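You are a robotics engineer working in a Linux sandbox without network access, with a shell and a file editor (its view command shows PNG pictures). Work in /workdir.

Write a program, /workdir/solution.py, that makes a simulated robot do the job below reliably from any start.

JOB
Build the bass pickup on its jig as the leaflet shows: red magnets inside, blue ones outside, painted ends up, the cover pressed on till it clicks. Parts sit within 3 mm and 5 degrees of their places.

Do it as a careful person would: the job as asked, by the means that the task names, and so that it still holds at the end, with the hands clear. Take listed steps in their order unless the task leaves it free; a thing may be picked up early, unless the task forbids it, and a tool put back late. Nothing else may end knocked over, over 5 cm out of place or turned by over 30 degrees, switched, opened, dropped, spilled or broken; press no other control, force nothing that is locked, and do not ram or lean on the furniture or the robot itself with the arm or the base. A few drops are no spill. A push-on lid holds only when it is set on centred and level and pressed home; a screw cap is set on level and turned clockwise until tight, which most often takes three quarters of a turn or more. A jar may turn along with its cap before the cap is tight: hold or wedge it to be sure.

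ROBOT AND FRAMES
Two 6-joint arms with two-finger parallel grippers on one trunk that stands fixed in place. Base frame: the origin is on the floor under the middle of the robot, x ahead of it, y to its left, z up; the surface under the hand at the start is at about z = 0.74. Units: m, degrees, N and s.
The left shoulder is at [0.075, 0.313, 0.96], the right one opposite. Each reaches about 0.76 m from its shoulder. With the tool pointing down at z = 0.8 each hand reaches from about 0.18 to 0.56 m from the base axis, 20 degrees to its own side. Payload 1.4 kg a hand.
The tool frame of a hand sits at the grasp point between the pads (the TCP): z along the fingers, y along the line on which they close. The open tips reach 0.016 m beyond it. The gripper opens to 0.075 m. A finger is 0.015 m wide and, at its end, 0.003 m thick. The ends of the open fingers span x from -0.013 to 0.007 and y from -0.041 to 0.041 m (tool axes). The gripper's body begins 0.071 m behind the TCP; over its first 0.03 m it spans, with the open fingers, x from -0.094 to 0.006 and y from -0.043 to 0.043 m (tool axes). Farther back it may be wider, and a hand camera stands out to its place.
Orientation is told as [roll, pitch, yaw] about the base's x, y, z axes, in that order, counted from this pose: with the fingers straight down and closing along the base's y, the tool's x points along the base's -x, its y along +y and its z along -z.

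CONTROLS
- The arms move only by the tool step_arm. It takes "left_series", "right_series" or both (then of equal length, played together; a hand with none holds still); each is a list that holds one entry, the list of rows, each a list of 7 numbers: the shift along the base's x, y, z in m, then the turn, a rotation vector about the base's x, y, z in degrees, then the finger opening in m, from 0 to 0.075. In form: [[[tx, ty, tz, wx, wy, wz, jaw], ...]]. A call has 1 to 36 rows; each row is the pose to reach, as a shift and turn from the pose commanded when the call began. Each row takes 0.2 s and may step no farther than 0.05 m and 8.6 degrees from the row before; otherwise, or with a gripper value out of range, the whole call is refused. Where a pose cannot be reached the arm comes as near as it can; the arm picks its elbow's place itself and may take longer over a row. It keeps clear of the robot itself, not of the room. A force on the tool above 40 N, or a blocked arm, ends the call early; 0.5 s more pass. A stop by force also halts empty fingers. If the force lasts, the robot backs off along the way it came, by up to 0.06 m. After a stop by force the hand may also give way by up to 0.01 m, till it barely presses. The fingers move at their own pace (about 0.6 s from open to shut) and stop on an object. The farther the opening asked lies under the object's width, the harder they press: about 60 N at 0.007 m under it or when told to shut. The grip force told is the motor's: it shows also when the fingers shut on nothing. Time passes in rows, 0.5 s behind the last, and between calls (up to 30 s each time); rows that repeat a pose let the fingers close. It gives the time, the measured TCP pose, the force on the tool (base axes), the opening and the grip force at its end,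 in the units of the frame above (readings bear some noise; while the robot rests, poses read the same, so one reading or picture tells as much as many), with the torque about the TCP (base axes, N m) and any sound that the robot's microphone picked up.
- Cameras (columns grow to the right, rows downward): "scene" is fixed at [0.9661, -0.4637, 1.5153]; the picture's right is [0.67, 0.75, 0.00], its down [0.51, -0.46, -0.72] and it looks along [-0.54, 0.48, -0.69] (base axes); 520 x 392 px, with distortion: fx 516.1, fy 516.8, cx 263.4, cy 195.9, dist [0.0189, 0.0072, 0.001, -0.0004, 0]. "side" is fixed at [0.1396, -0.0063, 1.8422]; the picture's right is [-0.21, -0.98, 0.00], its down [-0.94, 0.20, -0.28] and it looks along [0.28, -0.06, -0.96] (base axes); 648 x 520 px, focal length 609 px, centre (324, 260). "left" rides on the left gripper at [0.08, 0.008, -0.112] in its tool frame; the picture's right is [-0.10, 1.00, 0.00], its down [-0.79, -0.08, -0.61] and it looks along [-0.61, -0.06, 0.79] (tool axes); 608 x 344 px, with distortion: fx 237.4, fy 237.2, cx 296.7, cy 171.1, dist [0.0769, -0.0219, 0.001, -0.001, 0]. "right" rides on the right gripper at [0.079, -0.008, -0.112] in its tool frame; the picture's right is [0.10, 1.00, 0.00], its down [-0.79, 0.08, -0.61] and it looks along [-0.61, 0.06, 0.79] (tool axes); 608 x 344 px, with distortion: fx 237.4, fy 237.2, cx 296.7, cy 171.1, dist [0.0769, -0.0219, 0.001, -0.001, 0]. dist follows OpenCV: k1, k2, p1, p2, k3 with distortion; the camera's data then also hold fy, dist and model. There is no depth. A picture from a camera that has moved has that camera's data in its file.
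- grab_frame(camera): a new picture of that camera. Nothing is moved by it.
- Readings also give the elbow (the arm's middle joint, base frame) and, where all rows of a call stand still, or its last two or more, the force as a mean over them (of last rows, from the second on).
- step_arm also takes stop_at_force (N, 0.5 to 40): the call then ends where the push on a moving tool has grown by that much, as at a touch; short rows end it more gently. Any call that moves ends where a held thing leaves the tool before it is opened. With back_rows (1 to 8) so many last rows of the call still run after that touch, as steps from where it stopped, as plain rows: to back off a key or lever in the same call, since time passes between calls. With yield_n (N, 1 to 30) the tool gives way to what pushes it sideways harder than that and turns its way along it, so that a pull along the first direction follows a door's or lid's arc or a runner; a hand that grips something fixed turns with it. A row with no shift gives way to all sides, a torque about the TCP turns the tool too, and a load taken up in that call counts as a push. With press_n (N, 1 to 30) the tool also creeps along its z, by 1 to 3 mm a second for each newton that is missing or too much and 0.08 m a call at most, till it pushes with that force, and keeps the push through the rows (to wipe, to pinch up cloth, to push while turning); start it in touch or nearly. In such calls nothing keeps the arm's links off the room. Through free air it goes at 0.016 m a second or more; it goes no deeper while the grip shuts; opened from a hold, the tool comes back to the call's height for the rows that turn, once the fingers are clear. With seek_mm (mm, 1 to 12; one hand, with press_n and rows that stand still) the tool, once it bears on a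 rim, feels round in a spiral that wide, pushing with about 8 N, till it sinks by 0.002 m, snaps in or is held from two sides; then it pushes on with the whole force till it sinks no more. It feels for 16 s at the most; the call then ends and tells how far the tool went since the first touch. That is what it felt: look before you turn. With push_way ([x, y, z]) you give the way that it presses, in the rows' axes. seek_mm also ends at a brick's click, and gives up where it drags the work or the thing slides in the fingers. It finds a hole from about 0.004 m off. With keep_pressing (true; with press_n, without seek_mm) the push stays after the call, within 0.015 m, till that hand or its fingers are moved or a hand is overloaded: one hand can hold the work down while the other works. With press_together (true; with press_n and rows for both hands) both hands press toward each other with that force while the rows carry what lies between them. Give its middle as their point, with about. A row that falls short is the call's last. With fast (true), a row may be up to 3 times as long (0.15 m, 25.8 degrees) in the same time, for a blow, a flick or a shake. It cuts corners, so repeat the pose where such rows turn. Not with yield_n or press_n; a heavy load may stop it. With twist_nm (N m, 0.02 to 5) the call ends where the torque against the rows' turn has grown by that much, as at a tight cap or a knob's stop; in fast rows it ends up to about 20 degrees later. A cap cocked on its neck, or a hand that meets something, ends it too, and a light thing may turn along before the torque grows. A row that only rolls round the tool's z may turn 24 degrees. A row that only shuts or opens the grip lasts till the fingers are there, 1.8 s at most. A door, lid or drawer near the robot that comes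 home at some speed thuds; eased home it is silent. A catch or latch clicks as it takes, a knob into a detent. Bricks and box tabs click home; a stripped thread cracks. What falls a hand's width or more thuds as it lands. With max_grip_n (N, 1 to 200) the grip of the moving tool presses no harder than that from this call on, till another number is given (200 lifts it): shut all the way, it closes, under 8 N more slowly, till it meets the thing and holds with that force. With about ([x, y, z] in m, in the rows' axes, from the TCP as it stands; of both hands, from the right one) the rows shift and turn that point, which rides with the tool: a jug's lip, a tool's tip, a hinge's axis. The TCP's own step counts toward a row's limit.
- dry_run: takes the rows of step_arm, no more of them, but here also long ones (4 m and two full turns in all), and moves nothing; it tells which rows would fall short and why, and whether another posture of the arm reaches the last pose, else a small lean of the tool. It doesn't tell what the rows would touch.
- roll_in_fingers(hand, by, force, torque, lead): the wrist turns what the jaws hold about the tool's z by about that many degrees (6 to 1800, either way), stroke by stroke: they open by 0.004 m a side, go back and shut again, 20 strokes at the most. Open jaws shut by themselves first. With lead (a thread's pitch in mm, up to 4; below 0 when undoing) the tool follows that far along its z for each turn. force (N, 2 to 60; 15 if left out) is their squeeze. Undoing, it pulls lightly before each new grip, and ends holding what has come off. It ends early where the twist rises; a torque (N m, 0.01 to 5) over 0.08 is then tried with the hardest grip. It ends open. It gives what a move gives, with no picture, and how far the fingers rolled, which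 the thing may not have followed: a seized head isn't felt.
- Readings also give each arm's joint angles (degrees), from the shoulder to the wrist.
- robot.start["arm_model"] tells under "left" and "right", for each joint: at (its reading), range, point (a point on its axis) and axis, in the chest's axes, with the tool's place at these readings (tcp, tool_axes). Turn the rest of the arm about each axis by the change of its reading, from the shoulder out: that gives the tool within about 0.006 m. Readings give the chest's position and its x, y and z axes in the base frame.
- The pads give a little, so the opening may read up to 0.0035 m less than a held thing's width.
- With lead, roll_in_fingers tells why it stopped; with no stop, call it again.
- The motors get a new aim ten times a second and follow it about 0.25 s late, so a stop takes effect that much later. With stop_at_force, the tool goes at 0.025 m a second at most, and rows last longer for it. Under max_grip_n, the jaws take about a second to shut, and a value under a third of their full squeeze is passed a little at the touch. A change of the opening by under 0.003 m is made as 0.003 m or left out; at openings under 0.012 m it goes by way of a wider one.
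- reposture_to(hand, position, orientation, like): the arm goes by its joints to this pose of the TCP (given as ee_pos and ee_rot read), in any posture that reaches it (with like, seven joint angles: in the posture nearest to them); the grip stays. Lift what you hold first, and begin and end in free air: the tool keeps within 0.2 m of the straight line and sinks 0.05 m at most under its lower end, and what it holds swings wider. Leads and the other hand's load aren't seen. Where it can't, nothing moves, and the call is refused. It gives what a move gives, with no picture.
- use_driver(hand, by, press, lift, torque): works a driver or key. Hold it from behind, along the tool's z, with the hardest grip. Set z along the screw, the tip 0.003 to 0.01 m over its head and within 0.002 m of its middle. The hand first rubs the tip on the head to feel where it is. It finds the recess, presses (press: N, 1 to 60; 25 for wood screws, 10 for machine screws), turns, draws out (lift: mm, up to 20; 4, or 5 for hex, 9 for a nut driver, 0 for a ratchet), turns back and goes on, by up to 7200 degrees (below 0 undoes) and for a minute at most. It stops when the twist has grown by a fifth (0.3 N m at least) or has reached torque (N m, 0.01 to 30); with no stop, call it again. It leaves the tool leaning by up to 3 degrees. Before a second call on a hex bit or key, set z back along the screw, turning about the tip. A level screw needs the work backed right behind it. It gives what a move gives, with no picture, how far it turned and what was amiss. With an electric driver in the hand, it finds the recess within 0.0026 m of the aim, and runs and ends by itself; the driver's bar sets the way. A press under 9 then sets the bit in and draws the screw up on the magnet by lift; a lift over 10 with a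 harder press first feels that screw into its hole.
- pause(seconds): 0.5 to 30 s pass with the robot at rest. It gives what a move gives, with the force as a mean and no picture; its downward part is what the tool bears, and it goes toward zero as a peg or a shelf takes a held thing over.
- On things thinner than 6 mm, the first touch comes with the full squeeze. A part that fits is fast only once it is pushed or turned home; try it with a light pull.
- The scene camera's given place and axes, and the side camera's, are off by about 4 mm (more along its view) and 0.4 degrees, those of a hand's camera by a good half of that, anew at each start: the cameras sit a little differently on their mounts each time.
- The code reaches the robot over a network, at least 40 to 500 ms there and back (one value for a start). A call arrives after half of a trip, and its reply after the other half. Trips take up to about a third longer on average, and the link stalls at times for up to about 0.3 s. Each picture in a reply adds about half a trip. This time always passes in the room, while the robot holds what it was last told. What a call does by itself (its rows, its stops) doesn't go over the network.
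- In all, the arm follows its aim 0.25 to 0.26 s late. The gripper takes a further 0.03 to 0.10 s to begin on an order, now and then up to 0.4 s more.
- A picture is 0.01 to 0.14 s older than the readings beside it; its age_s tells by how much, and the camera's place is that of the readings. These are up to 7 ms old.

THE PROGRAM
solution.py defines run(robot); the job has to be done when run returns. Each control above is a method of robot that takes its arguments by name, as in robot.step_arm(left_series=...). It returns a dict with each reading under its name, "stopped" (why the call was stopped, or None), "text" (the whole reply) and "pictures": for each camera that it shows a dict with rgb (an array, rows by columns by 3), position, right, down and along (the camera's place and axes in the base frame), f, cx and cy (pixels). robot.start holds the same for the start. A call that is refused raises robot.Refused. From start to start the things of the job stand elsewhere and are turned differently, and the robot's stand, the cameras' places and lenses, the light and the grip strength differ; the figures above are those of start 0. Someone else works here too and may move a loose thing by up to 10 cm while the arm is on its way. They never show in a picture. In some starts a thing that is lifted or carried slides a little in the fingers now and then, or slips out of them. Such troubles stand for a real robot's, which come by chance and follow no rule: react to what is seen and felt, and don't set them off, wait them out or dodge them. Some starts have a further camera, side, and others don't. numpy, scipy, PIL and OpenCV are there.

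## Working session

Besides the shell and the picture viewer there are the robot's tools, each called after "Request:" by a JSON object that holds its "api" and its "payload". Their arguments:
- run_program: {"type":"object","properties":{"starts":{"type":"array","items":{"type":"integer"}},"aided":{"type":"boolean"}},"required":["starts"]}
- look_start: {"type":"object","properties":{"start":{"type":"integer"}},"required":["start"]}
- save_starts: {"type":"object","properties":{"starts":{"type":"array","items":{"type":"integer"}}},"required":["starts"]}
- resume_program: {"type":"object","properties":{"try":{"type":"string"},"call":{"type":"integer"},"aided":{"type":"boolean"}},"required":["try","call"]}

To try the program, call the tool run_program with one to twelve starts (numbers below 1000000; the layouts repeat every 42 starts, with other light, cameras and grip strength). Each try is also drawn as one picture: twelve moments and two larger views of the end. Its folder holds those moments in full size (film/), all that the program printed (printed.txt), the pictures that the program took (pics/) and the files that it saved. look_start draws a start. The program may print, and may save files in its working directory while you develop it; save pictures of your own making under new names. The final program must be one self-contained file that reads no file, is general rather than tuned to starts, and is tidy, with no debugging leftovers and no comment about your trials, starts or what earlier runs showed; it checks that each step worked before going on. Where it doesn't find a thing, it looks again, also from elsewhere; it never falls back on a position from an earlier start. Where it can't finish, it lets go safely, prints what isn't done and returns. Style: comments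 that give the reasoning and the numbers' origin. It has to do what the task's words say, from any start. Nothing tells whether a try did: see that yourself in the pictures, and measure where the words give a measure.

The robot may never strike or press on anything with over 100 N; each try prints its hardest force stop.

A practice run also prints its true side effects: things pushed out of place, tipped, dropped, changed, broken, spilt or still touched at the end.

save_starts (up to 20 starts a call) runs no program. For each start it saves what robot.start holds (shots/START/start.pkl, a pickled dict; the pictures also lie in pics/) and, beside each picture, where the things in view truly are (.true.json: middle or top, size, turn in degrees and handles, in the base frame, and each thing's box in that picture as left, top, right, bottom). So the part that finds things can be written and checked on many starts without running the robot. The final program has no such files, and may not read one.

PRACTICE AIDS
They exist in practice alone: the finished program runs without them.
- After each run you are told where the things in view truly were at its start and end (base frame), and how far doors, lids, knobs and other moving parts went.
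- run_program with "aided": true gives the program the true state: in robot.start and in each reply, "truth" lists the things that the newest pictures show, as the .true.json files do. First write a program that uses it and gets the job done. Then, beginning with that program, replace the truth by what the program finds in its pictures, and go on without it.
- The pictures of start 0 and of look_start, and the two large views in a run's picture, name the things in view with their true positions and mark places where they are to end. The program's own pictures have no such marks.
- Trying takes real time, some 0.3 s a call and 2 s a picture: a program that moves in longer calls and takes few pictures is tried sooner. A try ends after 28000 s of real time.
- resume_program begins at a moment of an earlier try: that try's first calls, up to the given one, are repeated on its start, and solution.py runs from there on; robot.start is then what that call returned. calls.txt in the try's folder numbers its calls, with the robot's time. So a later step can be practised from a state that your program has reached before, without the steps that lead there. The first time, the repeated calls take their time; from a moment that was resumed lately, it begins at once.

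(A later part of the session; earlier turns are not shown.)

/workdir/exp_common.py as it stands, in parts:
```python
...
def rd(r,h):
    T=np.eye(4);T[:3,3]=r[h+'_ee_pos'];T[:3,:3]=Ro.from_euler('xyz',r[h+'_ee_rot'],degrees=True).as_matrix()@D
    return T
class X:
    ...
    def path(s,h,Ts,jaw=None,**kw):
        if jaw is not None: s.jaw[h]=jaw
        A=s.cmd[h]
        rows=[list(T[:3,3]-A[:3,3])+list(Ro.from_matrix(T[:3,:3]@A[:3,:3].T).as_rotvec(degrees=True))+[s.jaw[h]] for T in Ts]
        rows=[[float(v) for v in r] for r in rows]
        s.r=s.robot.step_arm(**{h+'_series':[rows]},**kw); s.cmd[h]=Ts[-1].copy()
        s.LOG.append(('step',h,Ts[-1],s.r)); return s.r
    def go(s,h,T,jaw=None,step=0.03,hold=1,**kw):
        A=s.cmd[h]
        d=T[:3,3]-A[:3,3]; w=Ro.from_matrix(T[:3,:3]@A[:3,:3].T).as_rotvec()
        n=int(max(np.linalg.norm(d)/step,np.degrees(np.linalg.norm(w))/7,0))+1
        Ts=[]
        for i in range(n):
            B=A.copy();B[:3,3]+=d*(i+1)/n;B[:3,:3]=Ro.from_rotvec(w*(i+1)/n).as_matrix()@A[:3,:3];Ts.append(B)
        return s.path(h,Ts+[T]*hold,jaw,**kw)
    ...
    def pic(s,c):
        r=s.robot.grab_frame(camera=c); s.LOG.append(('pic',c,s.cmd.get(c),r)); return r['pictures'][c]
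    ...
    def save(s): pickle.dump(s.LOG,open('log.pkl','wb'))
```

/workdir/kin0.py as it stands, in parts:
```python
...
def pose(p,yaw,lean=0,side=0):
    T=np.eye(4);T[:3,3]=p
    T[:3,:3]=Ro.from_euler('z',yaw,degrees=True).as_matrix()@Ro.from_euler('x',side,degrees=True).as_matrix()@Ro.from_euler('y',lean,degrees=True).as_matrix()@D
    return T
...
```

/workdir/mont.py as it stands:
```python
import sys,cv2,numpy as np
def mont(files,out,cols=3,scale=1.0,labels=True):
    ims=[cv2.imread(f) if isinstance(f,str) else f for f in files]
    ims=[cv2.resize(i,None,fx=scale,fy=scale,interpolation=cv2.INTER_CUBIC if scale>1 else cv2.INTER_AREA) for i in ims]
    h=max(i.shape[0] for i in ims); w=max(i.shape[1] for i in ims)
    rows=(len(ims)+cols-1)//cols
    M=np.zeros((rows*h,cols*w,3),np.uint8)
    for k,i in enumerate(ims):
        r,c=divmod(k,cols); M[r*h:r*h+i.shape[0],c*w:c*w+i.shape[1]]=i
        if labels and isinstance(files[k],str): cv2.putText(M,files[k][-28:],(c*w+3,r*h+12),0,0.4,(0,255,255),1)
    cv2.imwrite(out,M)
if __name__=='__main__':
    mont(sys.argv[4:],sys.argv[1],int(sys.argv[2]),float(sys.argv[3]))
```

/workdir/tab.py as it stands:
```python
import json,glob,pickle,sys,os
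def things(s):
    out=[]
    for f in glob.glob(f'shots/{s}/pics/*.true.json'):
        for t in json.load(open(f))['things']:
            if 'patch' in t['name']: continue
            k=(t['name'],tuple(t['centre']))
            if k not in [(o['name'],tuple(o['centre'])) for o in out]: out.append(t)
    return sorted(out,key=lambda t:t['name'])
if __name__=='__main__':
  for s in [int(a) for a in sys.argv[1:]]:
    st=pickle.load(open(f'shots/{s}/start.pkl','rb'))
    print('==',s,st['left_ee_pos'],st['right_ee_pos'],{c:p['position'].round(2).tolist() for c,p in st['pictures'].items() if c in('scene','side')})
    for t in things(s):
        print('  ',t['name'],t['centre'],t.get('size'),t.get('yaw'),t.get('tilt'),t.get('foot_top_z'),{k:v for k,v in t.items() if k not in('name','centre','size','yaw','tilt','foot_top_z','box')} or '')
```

```bash
cd /workdir; cat runs/006_start0/printed.txt | awk '{$3="";print}' | sed -e 's/err \[[^]]*\] q /q /' | cut -c1-170
```

```text
a 3.6  [418.9 203.6 922.3] q [ 6.52 33.92 75.74 75.9 82.65 50.29] qerr [-0.25 -1.01 0.84 -0.5 0.49 -1.05] [-3.4, 0.4, -1.7]
b 6.1  [501.5 52.8 839.6] q [ 18.26 48.07 75.31 48.93 69.94 108.44] qerr [-0.18 -1.02 -0.68 1.29 0.75 -1.33] [0.6, 0.2, 0.8]
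p 7.6  [503.3 52.2 839.9] q [ 18.25 48.12 75.25 48.62 69.85 109.2 ] qerr [-0.19 -0.98 -0.74 0.98 0.66 -0.57] [-1.1, -0.4, 1.1]
p 9.6  [503.1 52.1 839.7] q [ 18.26 48.19 75.17 48.73 69.81 109.18] qerr [-0.18 -0.91 -0.83 1.09 0.63 -0.6 ] [0.3, 1.1, 0.8]
p 13.5  [502.8 52.3 839.2] q [ 18.25 48.15 75.35 48.59 69.81 109.16] qerr [-0.19 -0.94 -0.64 0.95 0.63 -0.61] [-0.2, 0.6, 1.2]
p 24.4  [502.1 51.8 838.3] q [ 18.32 48.23 75.41 48.59 69.77 109.27] qerr [-0.12 -0.86 -0.59 0.95 0.58 -0.5 ] [-1.3, 0.3, 0.7]
s0.1 26.4  [501.6 51.9 836.3] q [ 18.33 48.29 75.8 48.14 69.77 109.28] qerr [-0.21 -0.91 -0.3 0.3 0.38 -0.29] [-0.8, 0.3, 1.0]
s0.2 27.7  [501.1 51.7 836. ] q [ 18.39 48.31 75.78 48.25 69.84 109.3 ] qerr [-0.25 -0.98 -0.42 0.21 0.25 -0.08] [1.1, 0.6, 1.2]
s0.3 29.0  [500.6 51.8 835.5] q [ 18.38 48.38 75.77 48.34 69.79 109.15] qerr [-0.36 -1.01 -0.53 0.1 0.01 -0.03] [-0.8, 0.4, -0.1]
s0.4 30.4  [499.6 51.9 834.8] q [ 18.39 48.3 76.07 48.2 69.76 109.13] qerr [-0.45 -1.19 -0.33 -0.23 -0.22 0.16] [1.0, 0.2, 1.1]
s0.5 32.3  [499. 51.5 833.5] q [ 18.47 48.5 75.97 48.31 69.8 109.13] qerr [-0.47 -1.09 -0.53 -0.32 -0.39 0.35] [-1.3, 0.9, 0.1]
s0.6 33.7  [497.9 50.1 833.4] q [ 18.69 48.46 76.03 48.33 69.9 109.14] qerr [-0.35 -1.23 -0.57 -0.51 -0.49 0.57] [1.2, 0.2, 1.5]
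s0.7 35.1  [495.4 50.9 830.8] q [ 18.75 48.43 76.56 48.27 70.07 109.13] qerr [-0.39 -1.36 -0.14 -0.77 -0.52 0.75] [0.6, 0.3, 0.8]
s0.8 36.4  [495. 51.2 829.9] q [ 18.83 48.49 76.51 48.41 70.45 109.07] qerr [-0.4 -1.4 -0.29 -0.82 -0.34 0.9 ] [1.0, 0.8, 0.5]
s0.9 38.4  [493. 51.3 828.9] q [ 18.87 48.61 76.46 48.77 70.41 108.4 ] qerr [-0.47 -1.38 -0.43 -0.67 -0.57 0.42] [-0.5, 0.2, 1.6]
s1.0 39.7  [491.9 51.5 828. ] q [ 18.91 48.54 76.77 48.66 70.48 108.39] qerr [-0.53 -1.55 -0.23 -0.98 -0.71 0.62] [-0.3, -0.3, 0.8]
s1.1 41.1  [491.1 51.3 826.6] q [ 19.1 48.64 76.72 48.78 70.95 108.33] qerr [-0.44 -1.55 -0.38 -1.06 -0.43 0.76] [0.5, 0.2, 1.3]
s1.2 42.4  [487.5 51.9 823.5] q [ 19.21 48.87 76.86 49.24 71.12 107.78] qerr [-0.43 -1.42 -0.34 -0.8 -0.47 0.41] [-0.1, -0.7, 0.6]
s1.3 44.5  [486.9 51.9 823. ] q [ 19.22 48.88 76.96 49.22 71.09 107.77] qerr [-0.52 -1.51 -0.33 -1.02 -0.69 0.59] [0.2, 0.4, 0.9]
s1.4 45.8  [484.9 52.3 820.5] q [ 19.28 49.22 76.81 49.71 71.2 107.61] qerr [-0.56 -1.27 -0.59 -0.73 -0.79 0.64] [-0.3, -0.1, 1.3]
s1.3 47.1  [484.1 52.2 820.1] q [ 19.38 49.2 76.86 49.75 71.4 107.31] qerr [-0.36 -1.19 -0.44 -0.49 -0.39 0.14] [-0.7, 0.2, 0.2]
s1.2 48.4  [483. 52.5 819.3] q [ 19.38 49.07 77.3 49.51 71.38 107.39] qerr [-0.26 -1.22 0.11 -0.53 -0.21 0.01] [1.0, -0.9, 0.0]
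s1.1 50.4  [483. 52.8 819.1] q [ 19.37 49.12 77.21 49.64 71.45 107.44] qerr [-0.17 -1.07 0.12 -0.2 0.06 -0.13] [-0.5, 0.2, 0.7]
s1.0 51.6  [483.1 52.7 819.1] q [ 19.35 49.14 77.22 49.6 71.35 107.42] qerr [-0.09 -0.95 0.22 -0.04 0.16 -0.35] [0.3, 0.3, 1.0]
s0.9 53.0  [483.1 52.7 819. ] q [ 19.35 49.1 77.31 49.51 71.36 107.53] qerr [ 0.01 -0.89 0.41 0.07 0.37 -0.44] [-2.0, 0.7, -0.3]
s0.8 54.3  [483.9 53.2 819.1] q [ 19.27 49.19 77.13 49.6 71.36 107.55] qerr [ 0.03 -0.7 0.33 0.36 0.57 -0.62] [-0.8, -0.2, 0.9]
s0.7 56.3  [485. 53.4 819.2] q [ 19.23 49.13 77.22 49.34 71.42 107.96] qerr [ 0.09 -0.67 0.52 0.3 0.83 -0.41] [0.2, 0.1, 0.4]
s0.6 57.7  [485.1 52.9 819.8] q [ 19.12 49.22 77.1 49.4 70.88 107.93] qerr [ 0.08 -0.47 0.51 0.56 0.49 -0.65] [-2.3, 0.5, -0.4]
s0.5 59.0  [486.3 52.8 820.1] q [ 19.11 49.23 77.03 49.28 70.93 108.26] qerr [ 0.17 -0.37 0.53 0.64 0.75 -0.51] [-1.0, 0.1, 0.4]
s0.4 60.4  [488.2 51.8 820.7] q [ 19.12 49.16 77.14 48.66 70.79 108.64] qerr [ 0.28 -0.33 0.74 0.22 0.8 -0.33] [-0.2, 0.6, 0.6]
s0.3 62.4  [489.5 51.5 821.2] q [ 19.09 49.22 76.95 48.59 70.74 108.87] qerr [ 0.35 -0.17 0.66 0.35 0.96 -0.31] [0.0, -0.1, -0.6]
s0.2 63.7  [490.5 51.1 821.6] q [ 19.05 49.12 77.16 48.12 70.54 109.12] qerr [ 0.41 -0.17 0.97 0.08 0.95 -0.25] [1.2, -0.6, -0.2]
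s0.1 65.1  [491.1 50.3 822.5] q [ 19.03 49.15 77.03 48.09 70.27 109.25] qerr [ 0.49 -0.05 0.94 0.25 0.88 -0.33] [-0.7, 0.3, -0.5]
s0.0 66.6  [491.3 50.2 823. ] q [ 18.95 49.17 77. 48.09 69.95 109.25] qerr [ 0.51 0.08 1. 0.45 0.76 -0.52] [-2.4, -0.3, 0.2]
s-0.1 68.5  [492.3 50.3 823.6] q [ 18.88 49.17 76.89 48.05 69.89 109.34] qerr [ 0.54 0.18 0.99 0.61 0.91 -0.63] [-1.4, 0.6, -0.1]
s-0.2 70.0  [495.6 50.7 826.3] q [ 18.61 49.21 76.39 48.06 69.51 109.42] qerr [ 0.37 0.32 0.59 0.82 0.73 -0.75] [-1.7, 0.3, -0.3]
s-0.3 71.3  [496.9 50.2 826.8] q [ 18.62 49.19 76.36 47.79 69.51 109.73] qerr [ 0.48 0.39 0.67 0.75 0.92 -0.64] [-1.0, -0.4, -0.6]
s-0.4 72.7  [498.6 50.1 829. ] q [ 18.45 49.14 76.13 47.75 69.09 109.67] qerr [ 0.41 0.45 0.54 0.91 0.7 -0.9 ] [-1.6, -0.3, 0.0]
s-0.5 74.6  [500.5 49.6 829.5] q [ 18.46 49.14 76.07 47.44 69.1 110.37] qerr [ 0.52 0.55 0.57 0.81 0.92 -0.4 ] [-0.8, 0.4, -0.2]
s-0.6 75.9  [502.2 49.2 830.3] q [ 18.4 49.08 76.15 46.94 68.95 110.49] qerr [ 0.56 0.59 0.75 0.5 0.97 -0.48] [-0.5, 0.0, -0.9]
s-0.7 77.5  [503.8 49.7 831.7] q [ 18.2 49.05 76.05 46.82 68.61 110.58] qerr [ 0.46 0.66 0.75 0.58 0.83 -0.59] [-0.1, -0.7, -0.8]
s-0.8 78.8  [506.3 49.2 833. ] q [ 18.1 49.11 75.82 46.47 68.37 110.68] qerr [ 0.46 0.82 0.62 0.43 0.78 -0.69] [0.6, -0.5, -0.1]
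s-0.9 80.9  [506.9 49. 833.3] q [ 18.11 49.14 75.7 46.45 68.4 110.73] qerr [ 0.57 0.95 0.6 0.61 1.02 -0.84] [-1.8, -0.3, -1.4]
s-1.0 82.2  [508.9 49.2 835.6] q [ 17.91 49.03 75.59 46.3 68. 111.07] qerr [ 0.48 0.94 0.59 0.66 0.82 -0.71] [-1.2, -0.6, -0.3]
s-1.1 83.7  [510.2 49.5 836.3] q [ 17.77 49.11 75.42 46.26 67.73 111.17] qerr [ 0.43 1.12 0.52 0.82 0.75 -0.8 ] [0.1, 0.0, 0.3]
s-1.2 85.0  [512. 49.4 837. ] q [ 17.68 49.05 75.52 45.75 67.58 111.46] qerr [ 0.44 1.16 0.72 0.51 0.79 -0.71] [-0.2, -0.5, -1.1]
s-1.3 87.0  [512.8 50.4 837.6] q [ 17.49 49.03 75.5 45.76 67.38 111.57] qerr [ 0.36 1.24 0.8 0.72 0.79 -0.8 ] [-1.2, -0.1, -1.0]
s-1.4 88.4  [513.5 50.4 838.7] q [ 17.41 48.96 75.51 45.65 67.12 111.75] qerr [ 0.37 1.27 0.91 0.81 0.73 -0.83] [-1.0, 0.3, -0.9]
s-1.3 89.7  [515.6 49.7 839.5] q [ 17.41 48.97 75.44 45.19 67.1 112.05] qerr [ 0.27 1.18 0.74 0.15 0.51 -0.32] [1.5, -0.5, 0.2]
s-1.2 91.0  [515.7 49.4 839.6] q [ 17.45 48.96 75.43 45.13 67.12 112.02] qerr [ 0.21 1.07 0.64 -0.11 0.34 -0.15] [0.1, 0.4, -0.6]
s-1.1 92.9  [515.5 48.8 839.6] q [ 17.52 49. 75.36 45.18 67.12 111.99] qerr [ 0.18 1.01 0.46 -0.26 0.13 0.02] [-0.7, 0.5, -0.3]
s-1.0 94.2  [515.5 48.6 839.8] q [ 17.54 48.99 75.32 45.21 67.12 112.02] qerr [ 0.1 0.9 0.33 -0.43 -0.06 0.24] [1.4, -0.1, -0.6]
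s-0.9 95.5  [515.4 48.8 839.8] q [ 17.51 49.01 75.28 45.28 67.1 111.88] qerr [-0.03 0.82 0.19 -0.56 -0.29 0.31] [0.0, 0.1, -0.4]
s-0.8 96.8  [514.9 48.1 839.7] q [ 17.6 49. 75.32 45.26 67.1 111.87] qerr [-0.04 0.71 0.13 -0.78 -0.49 0.5 ] [0.8, -0.1, 0.1]
s-0.7 98.8  [513.7 48.1 839.6] q [ 17.65 48.97 75.34 45.56 67.11 111.89] qerr [-0.09 0.58 0.04 -0.68 -0.68 0.71] [0.3, 0.6, 0.2]
s-0.6 100.1  [512.8 48.5 838.7] q [ 17.72 48.98 75.34 45.74 67.46 111.5 ] qerr [-0.12 0.49 -0.06 -0.7 -0.53 0.53] [0.3, -0.3, -1.0]
s-0.5 101.5  [511.6 48.7 837.8] q [ 17.75 48.88 75.69 45.62 67.52 111.49] qerr [-0.18 0.29 0.19 -1.02 -0.67 0.71] [2.3, -0.3, -0.4]
s-0.4 102.8  [509. 49.7 836.6] q [ 17.76 48.99 75.56 46.44 67.66 111.09] qerr [-0.28 0.3 -0.04 -0.4 -0.73 0.52] [-0.9, 0.6, -0.5]
s-0.3 104.8  [509. 50.2 836.1] q [ 17.79 48.95 75.61 46.41 67.98 110.94] qerr [-0.35 0.16 -0.08 -0.63 -0.6 0.57] [0.1, -0.9, -0.7]
s-0.2 106.1  [508.8 50.5 835.6] q [ 17.81 49. 75.55 46.53 68.16 110.82] qerr [-0.43 0.11 -0.25 -0.71 -0.63 0.65] [1.0, 0.4, -0.9]
s-0.1 107.5  [508.6 50.5 835.3] q [ 17.85 48.95 75.66 46.42 68.28 110.78] qerr [-0.49 -0.04 -0.23 -1.02 -0.71 0.8 ] [1.9, -0.4, -0.6]
s-0.0 108.8  [506.2 50.3 834.2] q [ 18.05 48.92 75.75 46.78 68.67 110.34] qerr [-0.39 -0.17 -0.25 -0.86 -0.52 0.57] [1.0, 0.0, -0.5]
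s0.1 110.8  [504.9 50.6 833.7] q [ 18.07 48.9 75.84 46.97 68.68 110.16] qerr [-0.47 -0.29 -0.25 -0.87 -0.71 0.59] [0.3, -0.7, -0.2]
s0.2 112.1  [502.8 51. 831.3] q [ 18.21 48.9 76.19 47. 69.08 110.06] qerr [-0.43 -0.39 -0. -1.04 -0.5 0.69] [0.7, -0.3, -0.2]
s0.3 113.4  [501.8 51.2 830.1] q [ 18.32 48.95 76.2 47.18 69.43 109.98] qerr [-0.42 -0.44 -0.09 -1.06 -0.36 0.81] [0.7, 0.5, 1.2]
s0.4 114.8  [501.3 51.1 829.7] q [ 18.36 49.03 76.11 47.35 69.48 109.87] qerr [-0.48 -0.46 -0.29 -1.08 -0.51 0.9 ] [1.1, -0.6, 0.4]
s0.5 116.8  [496.7 51.8 828. ] q [ 18.43 49.04 76.34 48.11 69.46 109.31] qerr [-0.51 -0.55 -0.16 -0.53 -0.72 0.54] [-1.0, 0.3, 0.1]
s0.6 118.1  [495.2 50.6 827.1] q [ 18.72 49.04 76.37 48.21 69.84 109.26] qerr [-0.32 -0.65 -0.22 -0.62 -0.54 0.69] [1.6, 0.6, 0.4]
s0.7 119.4  [494.8 50.8 826.7] q [ 18.74 49.03 76.44 48.22 69.93 109.16] qerr [-0.4 -0.76 -0.26 -0.82 -0.66 0.79] [1.2, -0.4, 0.9]
s0.8 120.7  [492.5 51.3 825.9] q [ 18.78 48.97 76.65 48.47 70.01 108.69] qerr [-0.46 -0.92 -0.14 -0.77 -0.77 0.52] [-1.6, 0.7, 1.0]
s0.9 122.7  [492.3 50.9 825.6] q [ 18.85 49.08 76.48 48.62 70.09 108.54] qerr [-0.49 -0.91 -0.42 -0.82 -0.89 0.57] [1.8, -0.1, 0.8]
s1.0 124.0  [490.9 51.1 824.3] q [ 18.97 49.14 76.5 48.86 70.41 108.46] qerr [-0.46 -0.95 -0.5 -0.78 -0.77 0.69] [-0.2, 0.2, 0.8]
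s1.1 125.3  [489.6 50.9 823. ] q [ 19.19 49.08 76.72 48.83 70.9 108.53] qerr [-0.35 -1.11 -0.37 -1.01 -0.49 0.96] [-0.7, 0.7, 1.2]
s1.2 126.7  [488. 51.4 822.5] q [ 19.18 49.13 76.7 49.14 70.91 107.85] qerr [-0.46 -1.16 -0.49 -0.89 -0.68 0.48] [-0.1, 0.4, 1.4]
s1.3 128.6  [484.2 52.6 818.7] q [ 19.32 49.13 77.37 49.19 71.31 107.85] qerr [-0.42 -1.26 0.07 -1.05 -0.47 0.68] [-0.2, 1.0, 0.5]
s1.4 129.9  [482.3 52.6 817.7] q [ 19.42 49.11 77.58 49.34 71.42 107.85] qerr [-0.42 -1.38 0.18 -1.1 -0.57 0.88] [0.6, 0.0, 0.7]
p 131.9  [482.1 52.8 817.3] q [ 19.44 49.1 77.65 49.3 71.51 107.86] qerr [-0.4 -1.39 0.25 -1.14 -0.47 0.89] [0.7, 0.1, -0.1]
p 135.8  [481.7 52.6 816.9] q [ 19.49 49.21 77.51 49.48 71.58 107.78] qerr [-0.35 -1.28 0.11 -0.96 -0.41 0.8 ] [-0.8, -0.3, 0.9]
p 146.7  [480.7 52.2 815.6] q [ 19.59 49.33 77.56 49.51 71.62 107.81] qerr [-0.25 -1.16 0.16 -0.93 -0.37 0.84] [-0.1, 0.4, 0.8]
```

```bash
cd /workdir
python3 - <<'E'
import pickle,cv2,numpy as np
from mont import mont
out=[];ims=[]
for s in list(range(45))+[84,85]:
    st=pickle.load(open(f'shots/{s}/start.pkl','rb'))
    row=[s]
    for c in('left','right'):
        p=st['pictures'][c]; g=cv2.cvtColor(p['rgb'],cv2.COLOR_RGB2GRAY).astype(np.float32)
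        prof=[]
        for r in range(150,190):
            a=g[r,200:270]; d=np.abs(np.diff(a)); k=d.argmax()
            if 4<k<64: prof.append(d[k]/max(abs(a[k+4]-a[k-3]),20))
        n=g[250:270,170:200] if c=='left' else g[250:270,410:430]
        row+= [round(float(np.median(prof)),2) if prof else 0, round(float((n-cv2.GaussianBlur(n,(0,0),2)).std()),1),np.median(p['rgb'][20:110,200:400].reshape(-1,3),0).astype(int).tolist()]
    print(*row,p['f'],p['cx'],p['cy'],p['dist'][:2], p['rgb'].shape[:2])
    if s<24: ims.append(st['pictures']['left' if s%2 else 'right']['rgb'][:,:,::-1].copy())
mont(ims,'v/a.png',4,0.7)
E
```

```text
0 0.52 6.0 [188, 152, 105] 0.61 7.8 [172, 139, 96] 237.4 296.7 171.1 [ 0.0769 -0.0219] (344, 608)
1 0.51 4.6 [159, 132, 90] 0.48 5.7 [182, 150, 102] 237.4 296.7 171.1 [ 0.0769 -0.0219] (344, 608)
2 0.55 6.5 [189, 159, 114] 0.8 9.3 [184, 153, 105] 237.4 296.7 171.1 [ 0.0769 -0.0219] (344, 608)
3 0.49 5.1 [179, 146, 101] 0.45 5.3 [160, 133, 93] 237.4 296.7 171.1 [ 0.0769 -0.0219] (344, 608)
4 0.57 4.5 [179, 136, 88] 0.62 6.0 [162, 138, 98] 237.4 296.7 171.1 [ 0.0769 -0.0219] (344, 608)
5 0.53 7.0 [167, 135, 91] 0.35 5.6 [163, 133, 90] 237.4 296.7 171.1 [ 0.0769 -0.0219] (344, 608)
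6 0.53 5.1 [155, 134, 93] 0.6 6.7 [170, 138, 91] 237.4 296.7 171.1 [ 0.0769 -0.0219] (344, 608)
7 0.71 4.4 [148, 122, 92] 0.54 5.6 [170, 131, 88] 237.4 296.7 171.1 [ 0.0769 -0.0219] (344, 608)
8 0.41 5.0 [165, 134, 93] 0.65 6.3 [149, 116, 80] 237.4 296.7 171.1 [ 0.0769 -0.0219] (344, 608)
9 0.34 3.6 [177, 145, 99] 0.52 6.1 [165, 133, 88] 237.4 296.7 171.1 [ 0.0769 -0.0219] (344, 608)
10 0.34 5.6 [175, 144, 98] 0.46 7.0 [164, 139, 99] 237.4 296.7 171.1 [ 0.0769 -0.0219] (344, 608)
11 0.45 7.1 [164, 140, 100] 0.55 5.8 [177, 142, 96] 237.4 296.7 171.1 [ 0.0769 -0.0219] (344, 608)
12 0.45 1.4 [157, 123, 81] 0.68 5.5 [150, 120, 80] 237.4 296.7 171.1 [ 0.0769 -0.0219] (344, 608)
13 0.53 7.0 [181, 149, 100] 0.35 7.6 [174, 143, 99] 237.4 296.7 171.1 [ 0.0769 -0.0219] (344, 608)
14 0.37 7.6 [175, 135, 88] 0.6 8.3 [182, 154, 106] 237.4 296.7 171.1 [ 0.0769 -0.0219] (344, 608)
15 0.86 5.0 [156, 121, 77] 0.52 4.1 [168, 142, 97] 237.4 296.7 171.1 [ 0.0769 -0.0219] (344, 608)
16 0.82 5.7 [139, 111, 76] 0.62 3.1 [159, 126, 85] 237.4 296.7 171.1 [ 0.0769 -0.0219] (344, 608)
17 0.37 3.1 [156, 125, 81] 0.36 3.8 [148, 123, 84] 237.4 296.7 171.1 [ 0.0769 -0.0219] (344, 608)
18 0.46 6.5 [174, 145, 101] 0.41 5.3 [142, 119, 80] 237.4 296.7 171.1 [ 0.0769 -0.0219] (344, 608)
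19 0.56 5.7 [184, 151, 101] 0.6 7.9 [171, 135, 88] 237.4 296.7 171.1 [ 0.0769 -0.0219] (344, 608)
20 0.5 4.8 [180, 147, 100] 0.61 7.8 [175, 140, 103] 237.4 296.7 171.1 [ 0.0769 -0.0219] (344, 608)
21 0.71 5.2 [160, 136, 98] 0.49 3.0 [192, 161, 118] 237.4 296.7 171.1 [ 0.0769 -0.0219] (344, 608)
22 0.37 3.2 [132, 108, 71] 0.43 4.6 [130, 105, 67] 237.4 296.7 171.1 [ 0.0769 -0.0219] (344, 608)
23 0.75 6.9 [137, 113, 73] 0.37 6.0 [151, 123, 82] 237.4 296.7 171.1 [ 0.0769 -0.0219] (344, 608)
24 0.41 2.6 [164, 131, 90] 0.68 7.0 [162, 131, 91] 237.4 296.7 171.1 [ 0.0769 -0.0219] (344, 608)
25 0.61 4.5 [157, 131, 90] 0.61 6.6 [162, 130, 89] 237.4 296.7 171.1 [ 0.0769 -0.0219] (344, 608)
26 0.7 4.4 [160, 132, 92] 0.53 8.2 [186, 155, 112] 237.4 296.7 171.1 [ 0.0769 -0.0219] (344, 608)
27 0.36 7.0 [214, 176, 127] 0.41 7.2 [193, 166, 122] 237.4 296.7 171.1 [ 0.0769 -0.0219] (344, 608)
28 0.59 7.2 [178, 151, 106] 0.54 7.9 [181, 156, 105] 237.4 296.7 171.1 [ 0.0769 -0.0219] (344, 608)
29 0.4 5.8 [184, 147, 98] 0.68 8.4 [185, 148, 98] 237.4 296.7 171.1 [ 0.0769 -0.0219] (344, 608)
30 0.54 6.0 [191, 154, 102] 0.44 6.3 [172, 139, 92] 237.4 296.7 171.1 [ 0.0769 -0.0219] (344, 608)
31 0.64 5.5 [184, 147, 99] 0.68 8.5 [173, 149, 102] 237.4 296.7 171.1 [ 0.0769 -0.0219] (344, 608)
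32 0.4 5.5 [170, 141, 91] 0.4 5.5 [174, 151, 106] 237.4 296.7 171.1 [ 0.0769 -0.0219] (344, 608)
33 0.52 7.5 [165, 134, 89] 0.84 7.7 [204, 176, 124] 237.4 296.7 171.1 [ 0.0769 -0.0219] (344, 608)
34 0.91 4.7 [173, 145, 101] 0.54 8.0 [176, 154, 107] 237.4 296.7 171.1 [ 0.0769 -0.0219] (344, 608)
35 0.78 3.8 [137, 112, 73] 0.65 6.6 [163, 133, 88] 237.4 296.7 171.1 [ 0.0769 -0.0219] (344, 608)
36 0.65 6.1 [176, 143, 98] 0.43 7.0 [181, 149, 102] 237.4 296.7 171.1 [ 0.0769 -0.0219] (344, 608)
37 0.41 6.5 [181, 145, 99] 0.58 8.4 [200, 160, 110] 237.4 296.7 171.1 [ 0.0769 -0.0219] (344, 608)
38 0.5 4.5 [161, 133, 90] 0.6 7.4 [175, 142, 94] 237.4 296.7 171.1 [ 0.0769 -0.0219] (344, 608)
39 0.36 3.7 [190, 160, 111] 0.88 6.2 [162, 137, 93] 237.4 296.7 171.1 [ 0.0769 -0.0219] (344, 608)
40 0.47 6.2 [184, 156, 112] 0.57 4.1 [164, 135, 93] 237.4 296.7 171.1 [ 0.0769 -0.0219] (344, 608)
41 0.66 4.7 [143, 117, 79] 0.41 7.5 [197, 162, 109] 237.4 296.7 171.1 [ 0.0769 -0.0219] (344, 608)
42 0.54 5.3 [139, 115, 80] 0.59 5.6 [155, 125, 86] 237.4 296.7 171.1 [ 0.0769 -0.0219] (344, 608)
43 0.45 3.8 [195, 161, 111] 0.6 7.0 [190, 146, 99] 237.4 296.7 171.1 [ 0.0769 -0.0219] (344, 608)
44 0.77 4.1 [151, 121, 80] 0.5 6.7 [188, 151, 97] 237.4 296.7 171.1 [ 0.0769 -0.0219] (344, 608)
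84 0.58 2.8 [155, 122, 80] 0.71 1.7 [169, 137, 91] 237.4 296.7 171.1 [ 0.0769 -0.0219] (344, 608)
85 0.92 10.6 [165, 141, 101] 0.5 6.2 [176, 145, 104] 237.4 296.7 171.1 [ 0.0769 -0.0219] (344, 608)
```

View /workdir/v/a.png

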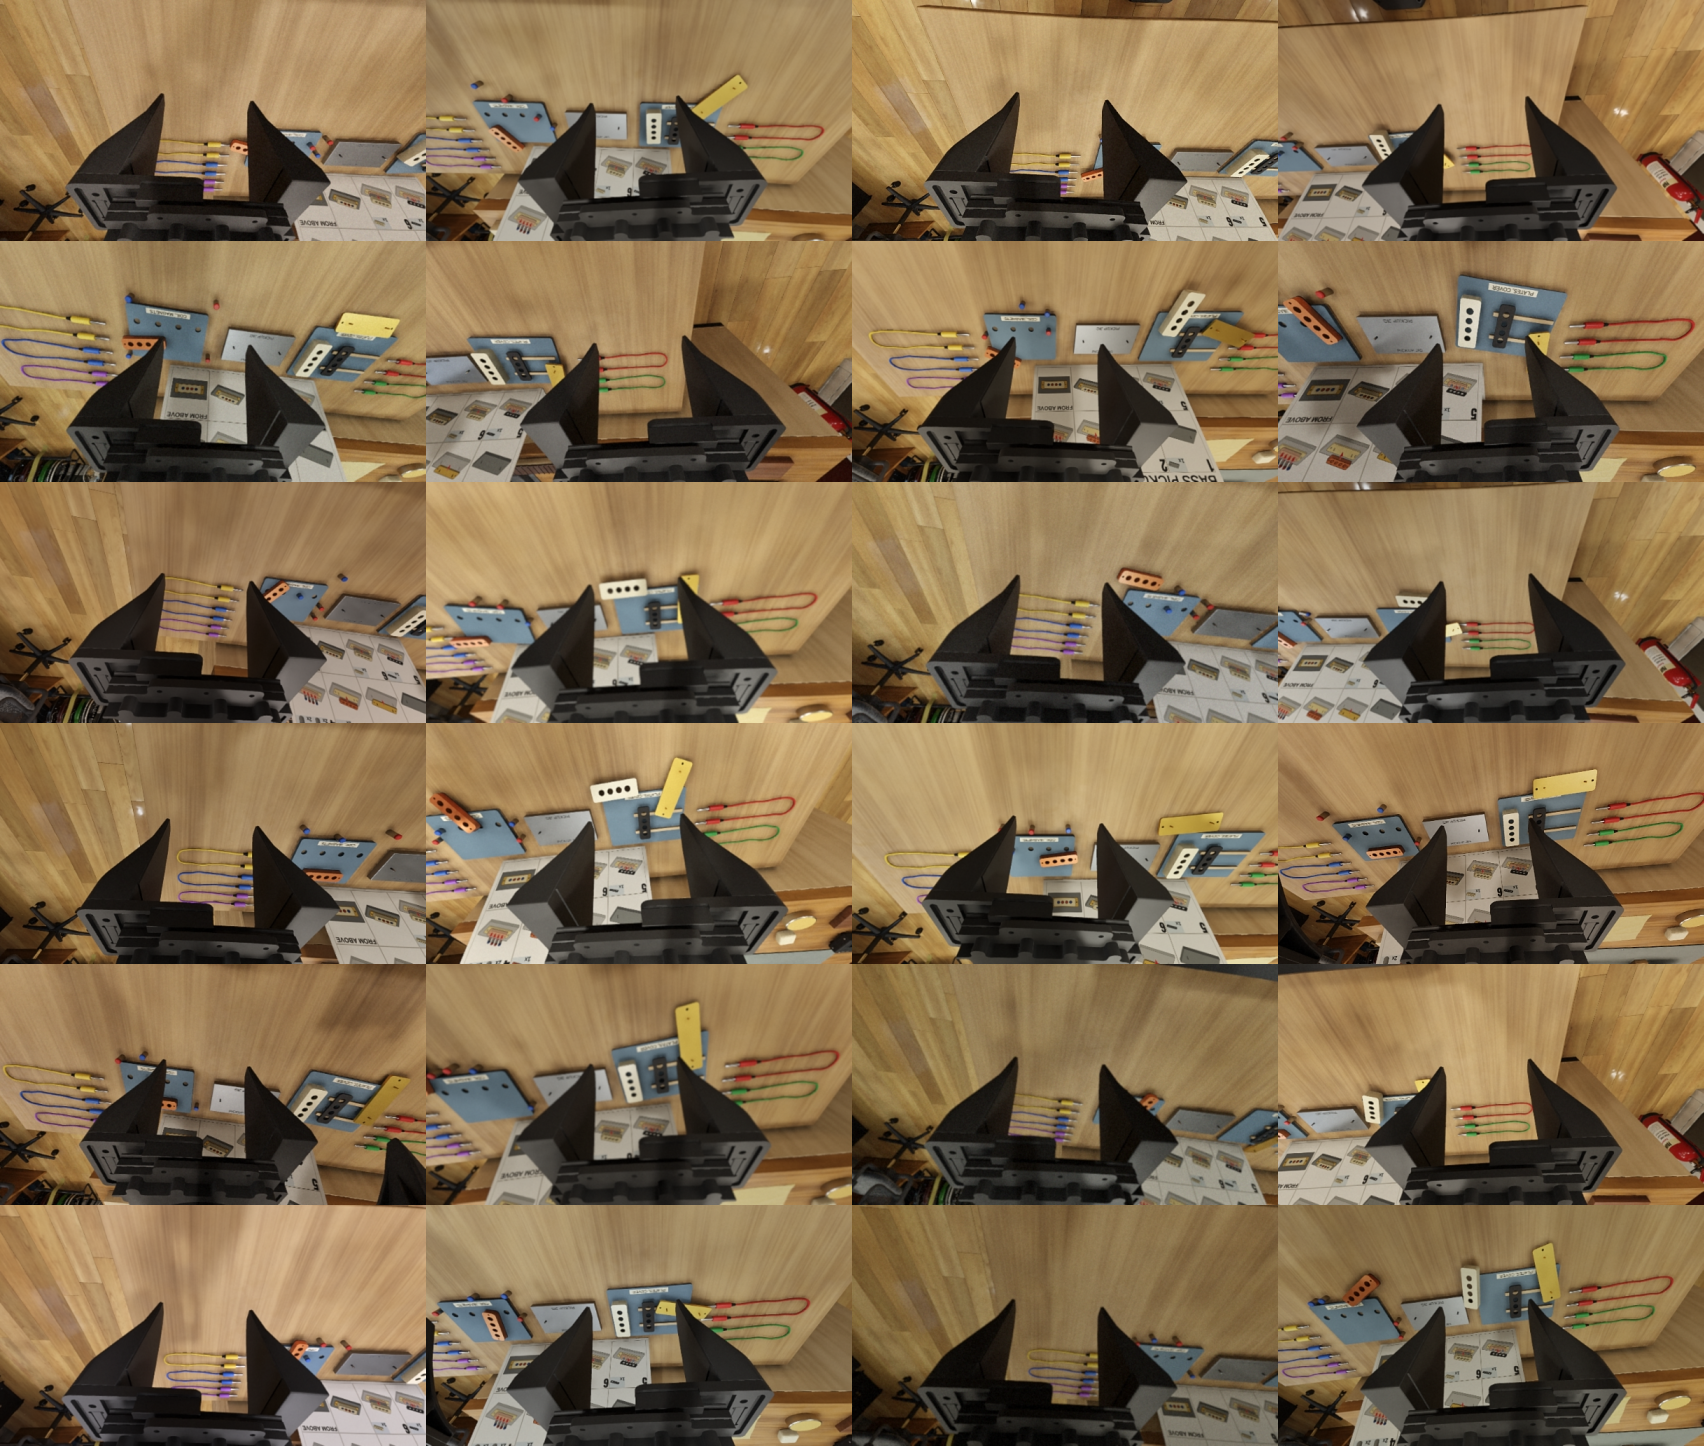

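```bash
cd /workdir; cat > solution.py <<'E'
import sys; sys.path.insert(0,'/workdir')
from exp_common import *
def run(robot):
    x=X(robot); h='right'
    p=robot.start['pictures']['side']; print(p['position'],p['along'])
    c=p['position']+p['along']*0.42+p['down']*0.06
    print(c)
    for yaw,jaw in((-40,.075),(50,.075),(50,0.0),(-40,0.0),(-130,0.03),(5,0.03)):
        x.go(h,pose(c,yaw,0),jaw=jaw,hold=5); x.pic('side'); x.pic(h); print(x.r[h+'_ee_pos'],x.r[h+'_ee_rot'])
    x.go(h,pose([.25,-.3,.85],0,0),jaw=0.075)
    for jaw in(.075,.06,.045,.036,.03,.02,.012,0):
        x.go(h,pose([.25,-.3,.85],0,0),jaw=jaw,hold=5); x.pic(h); print(x.r[h+'_finger_gap'])
    h='left'
    x.go(h,pose([.25,.3,.85],0,0),jaw=0.075)
    for jaw in(.075,.06,.045,.036,.03,.02,.012,0):
        x.go(h,pose([.25,.3,.85],0,0),jaw=jaw,hold=5); x.pic(h); print(x.r[h+'_finger_gap'])
    x.save()
E
```

```text
(no output)
```

Request:
{"api": "run_program", "payload": {"starts": [4]}}

```text
start 4: the program ran to its end; ended at 63 s after 52 calls; force stops 0; side effects: none; picture: runs/007_start4/film.png
truly, at the start (base frame, m): brass baseplate middle [0.376, 0.12, 0.753], turned 91.0 degrees; copper coil middle [0.489, -0.367, 0.759], turned 98.0 degrees; short magnet middle [0.535, -0.408, 0.752], turned 94.0 degrees; tall magnet middle [0.376, -0.219, 0.753], turned -152.0 degrees; tall magnet middle [0.517, -0.214, 0.753], turned 84.0 degrees; short magnet middle [0.391, -0.389, 0.752], turned -81.0 degrees; top plate middle [0.477, 0.112, 0.759], turned 0.0 degrees; pickup cover middle [0.477, 0.042, 0.76], turned 0.0 degrees; magnet board middle [0.47, -0.315, 0.746], turned -90.0 degrees; pickup jig middle [0.47, -0.1, 0.753], turned -90.0 degrees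; plate board middle [0.47, 0.115, 0.748], turned -90.0 degrees; pickup leaflet middle [0.634, -0.1, 0.883], turned -90.0 degrees; yellow patch plug middle [0.46, -0.485, 0.747], turned 2.0 degrees; yellow patch plug middle [0.5, -0.485, 0.747], turned 2.0 degrees; red patch plug middle [0.46, 0.285, 0.747], turned -178.0 degrees; blue patch plug middle [0.54, -0.485, 0.747], turned 2.0 degrees
truly, at the end (base frame, m): brass baseplate middle [0.376, 0.12, 0.753], turned 91.0 degrees; copper coil middle [0.489, -0.367, 0.759], turned 98.0 degrees; short magnet middle [0.535, -0.408, 0.752], turned 94.0 degrees; tall magnet middle [0.376, -0.219, 0.753], turned -152.0 degrees; tall magnet middle [0.517, -0.214, 0.753], turned 84.0 degrees; short magnet middle [0.391, -0.389, 0.752], turned -81.0 degrees; top plate middle [0.477, 0.112, 0.759], turned 0.0 degrees; pickup cover middle [0.477, 0.042, 0.76], turned 0.0 degrees; red patch plug middle [0.46, 0.285, 0.747], turned -178.0 degrees; magnet board middle [0.47, -0.315, 0.746], turned -90.0 degrees; red patch plug middle [0.5, 0.285, 0.747], turned -178.0 degrees; red patch lead middle [0.48, 0.409, 0.743]; yellow patch plug middle [0.46, -0.485, 0.747], turned 2.0 degrees; plate board middle [0.47, 0.115, 0.748], turned -90.0 degrees; green patch plug middle [0.54, 0.285, 0.747], turned -178.0 degrees; pickup jig middle [0.47, -0.1, 0.753], turned -90.0 degrees
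[ 0.0214 -0.8268  1.2263] [ 0.4723  0.7715 -0.4262]
[ 0.206416 -0.52458   0.99302 ]
[0.2032, -0.5226, 0.9931] [-0.5, -0.4, -40.2]
[0.2073, -0.53, 0.9925] [0.0, 0.3, 49.3]
[0.2073, -0.5298, 0.9923] [0.0, 0.3, 49.4]
[0.2044, -0.5217, 0.9932] [-0.4, -0.4, -39.1]
[0.2102, -0.5281, 0.9919] [-0.2, -0.2, -128.7]
[0.207, -0.5305, 0.993] [-0.2, 0.1, 4.2]
0.075
0.06
0.0451
0.036
0.0299
0.0201
0.0121
0.0
0.075
0.06
0.0451
0.036
0.0299
0.0201
0.0121
0.0
```

```bash
cd /workdir; R=runs/007_start4/pics; ls $R | grep png | tr '\n' ' '; python3 mont.py v/a.png 3 1 $(ls $R/*side.png | tail -6)
```

```text
000_left.png 000_right.png 000_scene.png 000_side.png 002_side.png 003_right.png 006_side.png 007_right.png 009_side.png 010_right.png 013_side.png 014_right.png 016_side.png 017_right.png 020_side.png 021_right.png 024_right.png 027_right.png 029_right.png 031_right.png 034_right.png 036_right.png 038_right.png 041_right.png 044_left.png 047_left.png 049_left.png 051_left.png 054_left.png 056_left.png 058_left.png 061_left.png 
```

View /workdir/v/a.png

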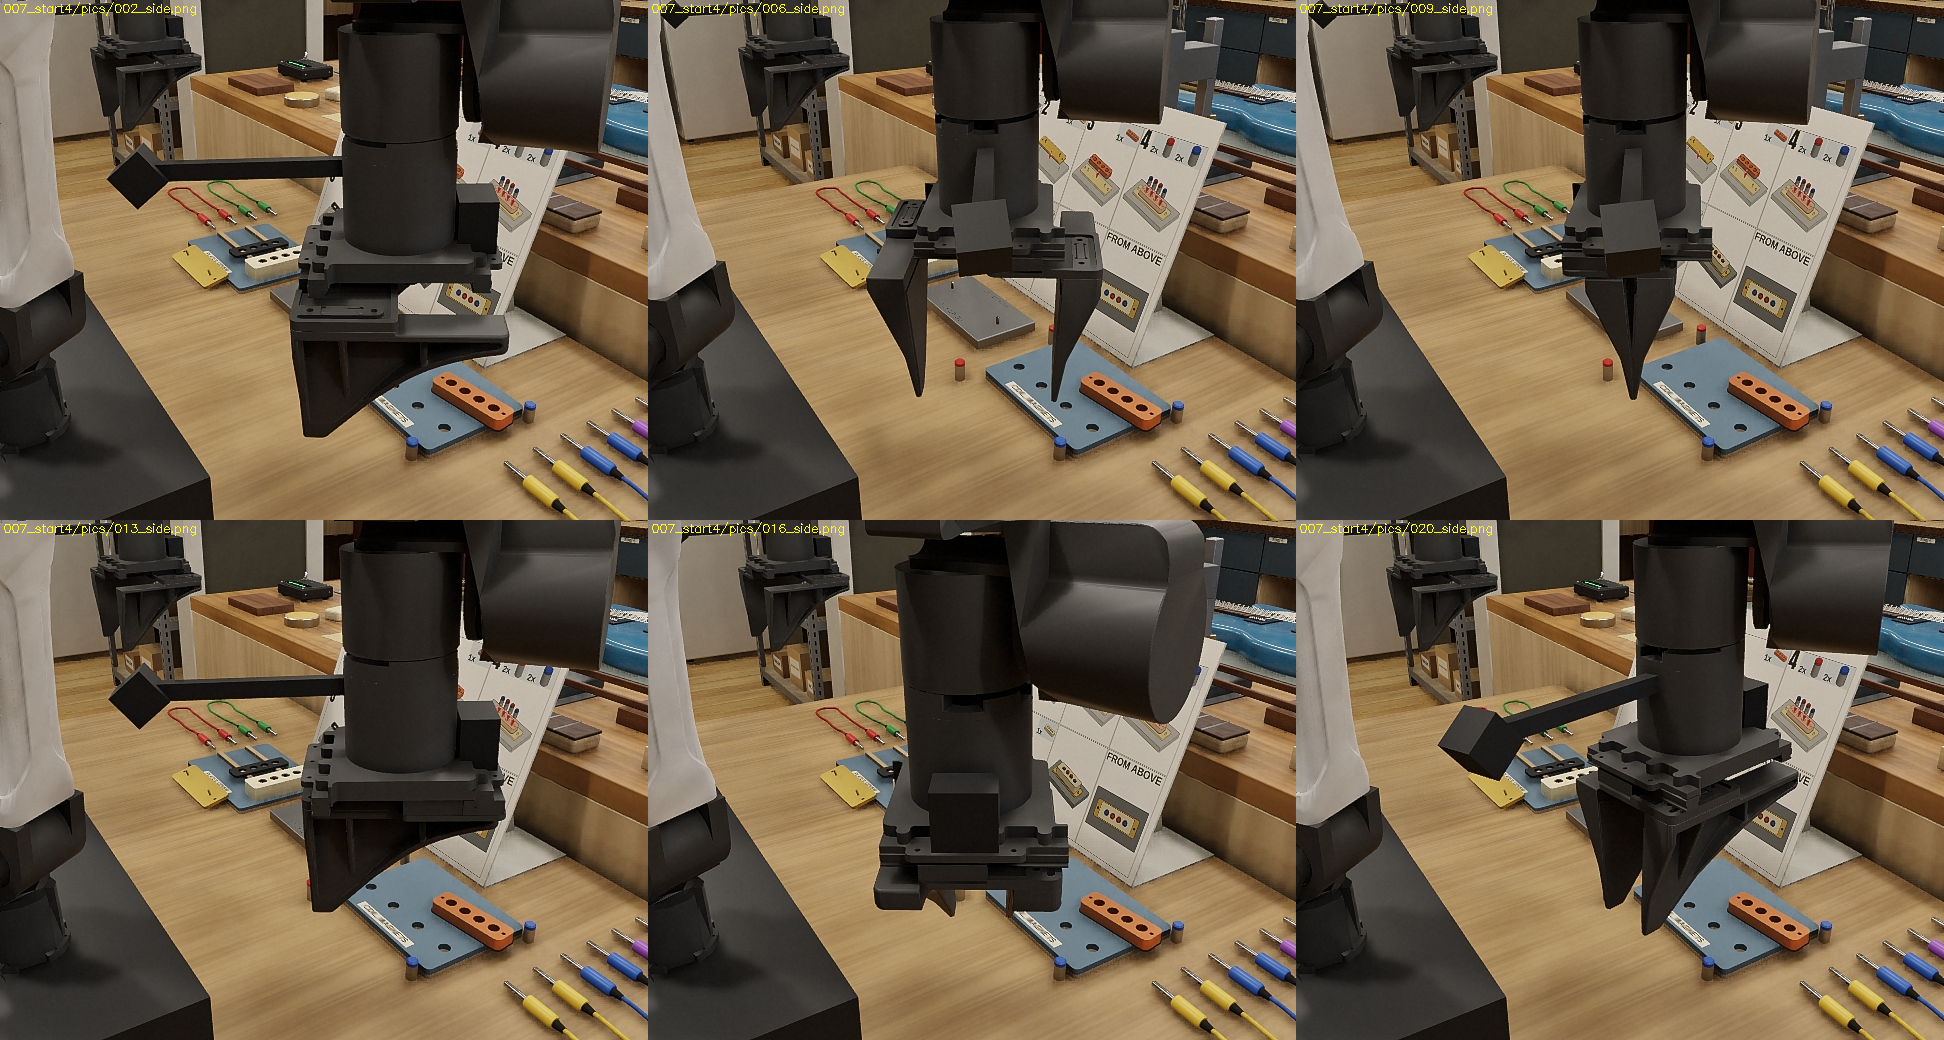

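```bash
cd /workdir; cat > g.py <<'E'
import pickle,cv2,numpy as np
from exp_common import rd
L=pickle.load(open('runs/007_start4/log.pkl','rb'))
def views(c):
    last=None
    for k,h,T,r in L:
        if k=='step': last=r
        if k=='pic' and h==c: yield r['pictures'][c],last
V=list(views('side'))
def ortho(p,T,axis,val,ur,vr,res=0.0003):
    u=np.arange(*ur,res);v=np.arange(*vr,res);U,W=np.meshgrid(u,v)
    P=np.stack([U,np.full_like(U,val),W],-1) if axis=='y' else np.stack([np.full_like(U,val),U,W],-1)
    P=P@T[:3,:3].T+T[:3,3]-p['position']
    z=P@p['along'];mx=(P@p['right']/z*p['f']+p['cx']-.5).astype(np.float32);my=(P@p['down']/z*p['f']+p['cy']-.5).astype(np.float32)
    im=cv2.remap(p['rgb'][:,:,::-1],mx,my,cv2.INTER_CUBIC); im=(255*(im/255.)**.6).astype(np.uint8)
    for a in np.arange(np.ceil(ur[0]*50)/50,ur[1],.02):
        X=int((a-ur[0])/res);cv2.line(im,(X,0),(X,2000),(0,255,0) if abs(a)>1e-6 else (0,0,255),1);cv2.putText(im,'%d'%round(a*1e3),(X+2,12),0,.4,(0,255,255))
    for a in np.arange(np.ceil(vr[0]*50)/50,vr[1],.02):
        Y=int((a-vr[0])/res);cv2.line(im,(0,Y),(2000,Y),(0,255,0) if abs(a)>1e-6 else (0,0,255),1);cv2.putText(im,'%d'%round(a*1e3),(2,Y-2),0,.4,(0,255,255))
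    return im
a=ortho(V[3][0],rd(V[3][1],'right'),'y',0,(-.17,.13),(-.24,.04))
b=ortho(V[1][0],rd(V[1][1],'right'),'x',0,(-.1,.1),(-.24,.04))
cv2.imwrite('v/a.png',np.hstack([a,b]))
E
python3 g.py
```

```text
(no output)
```

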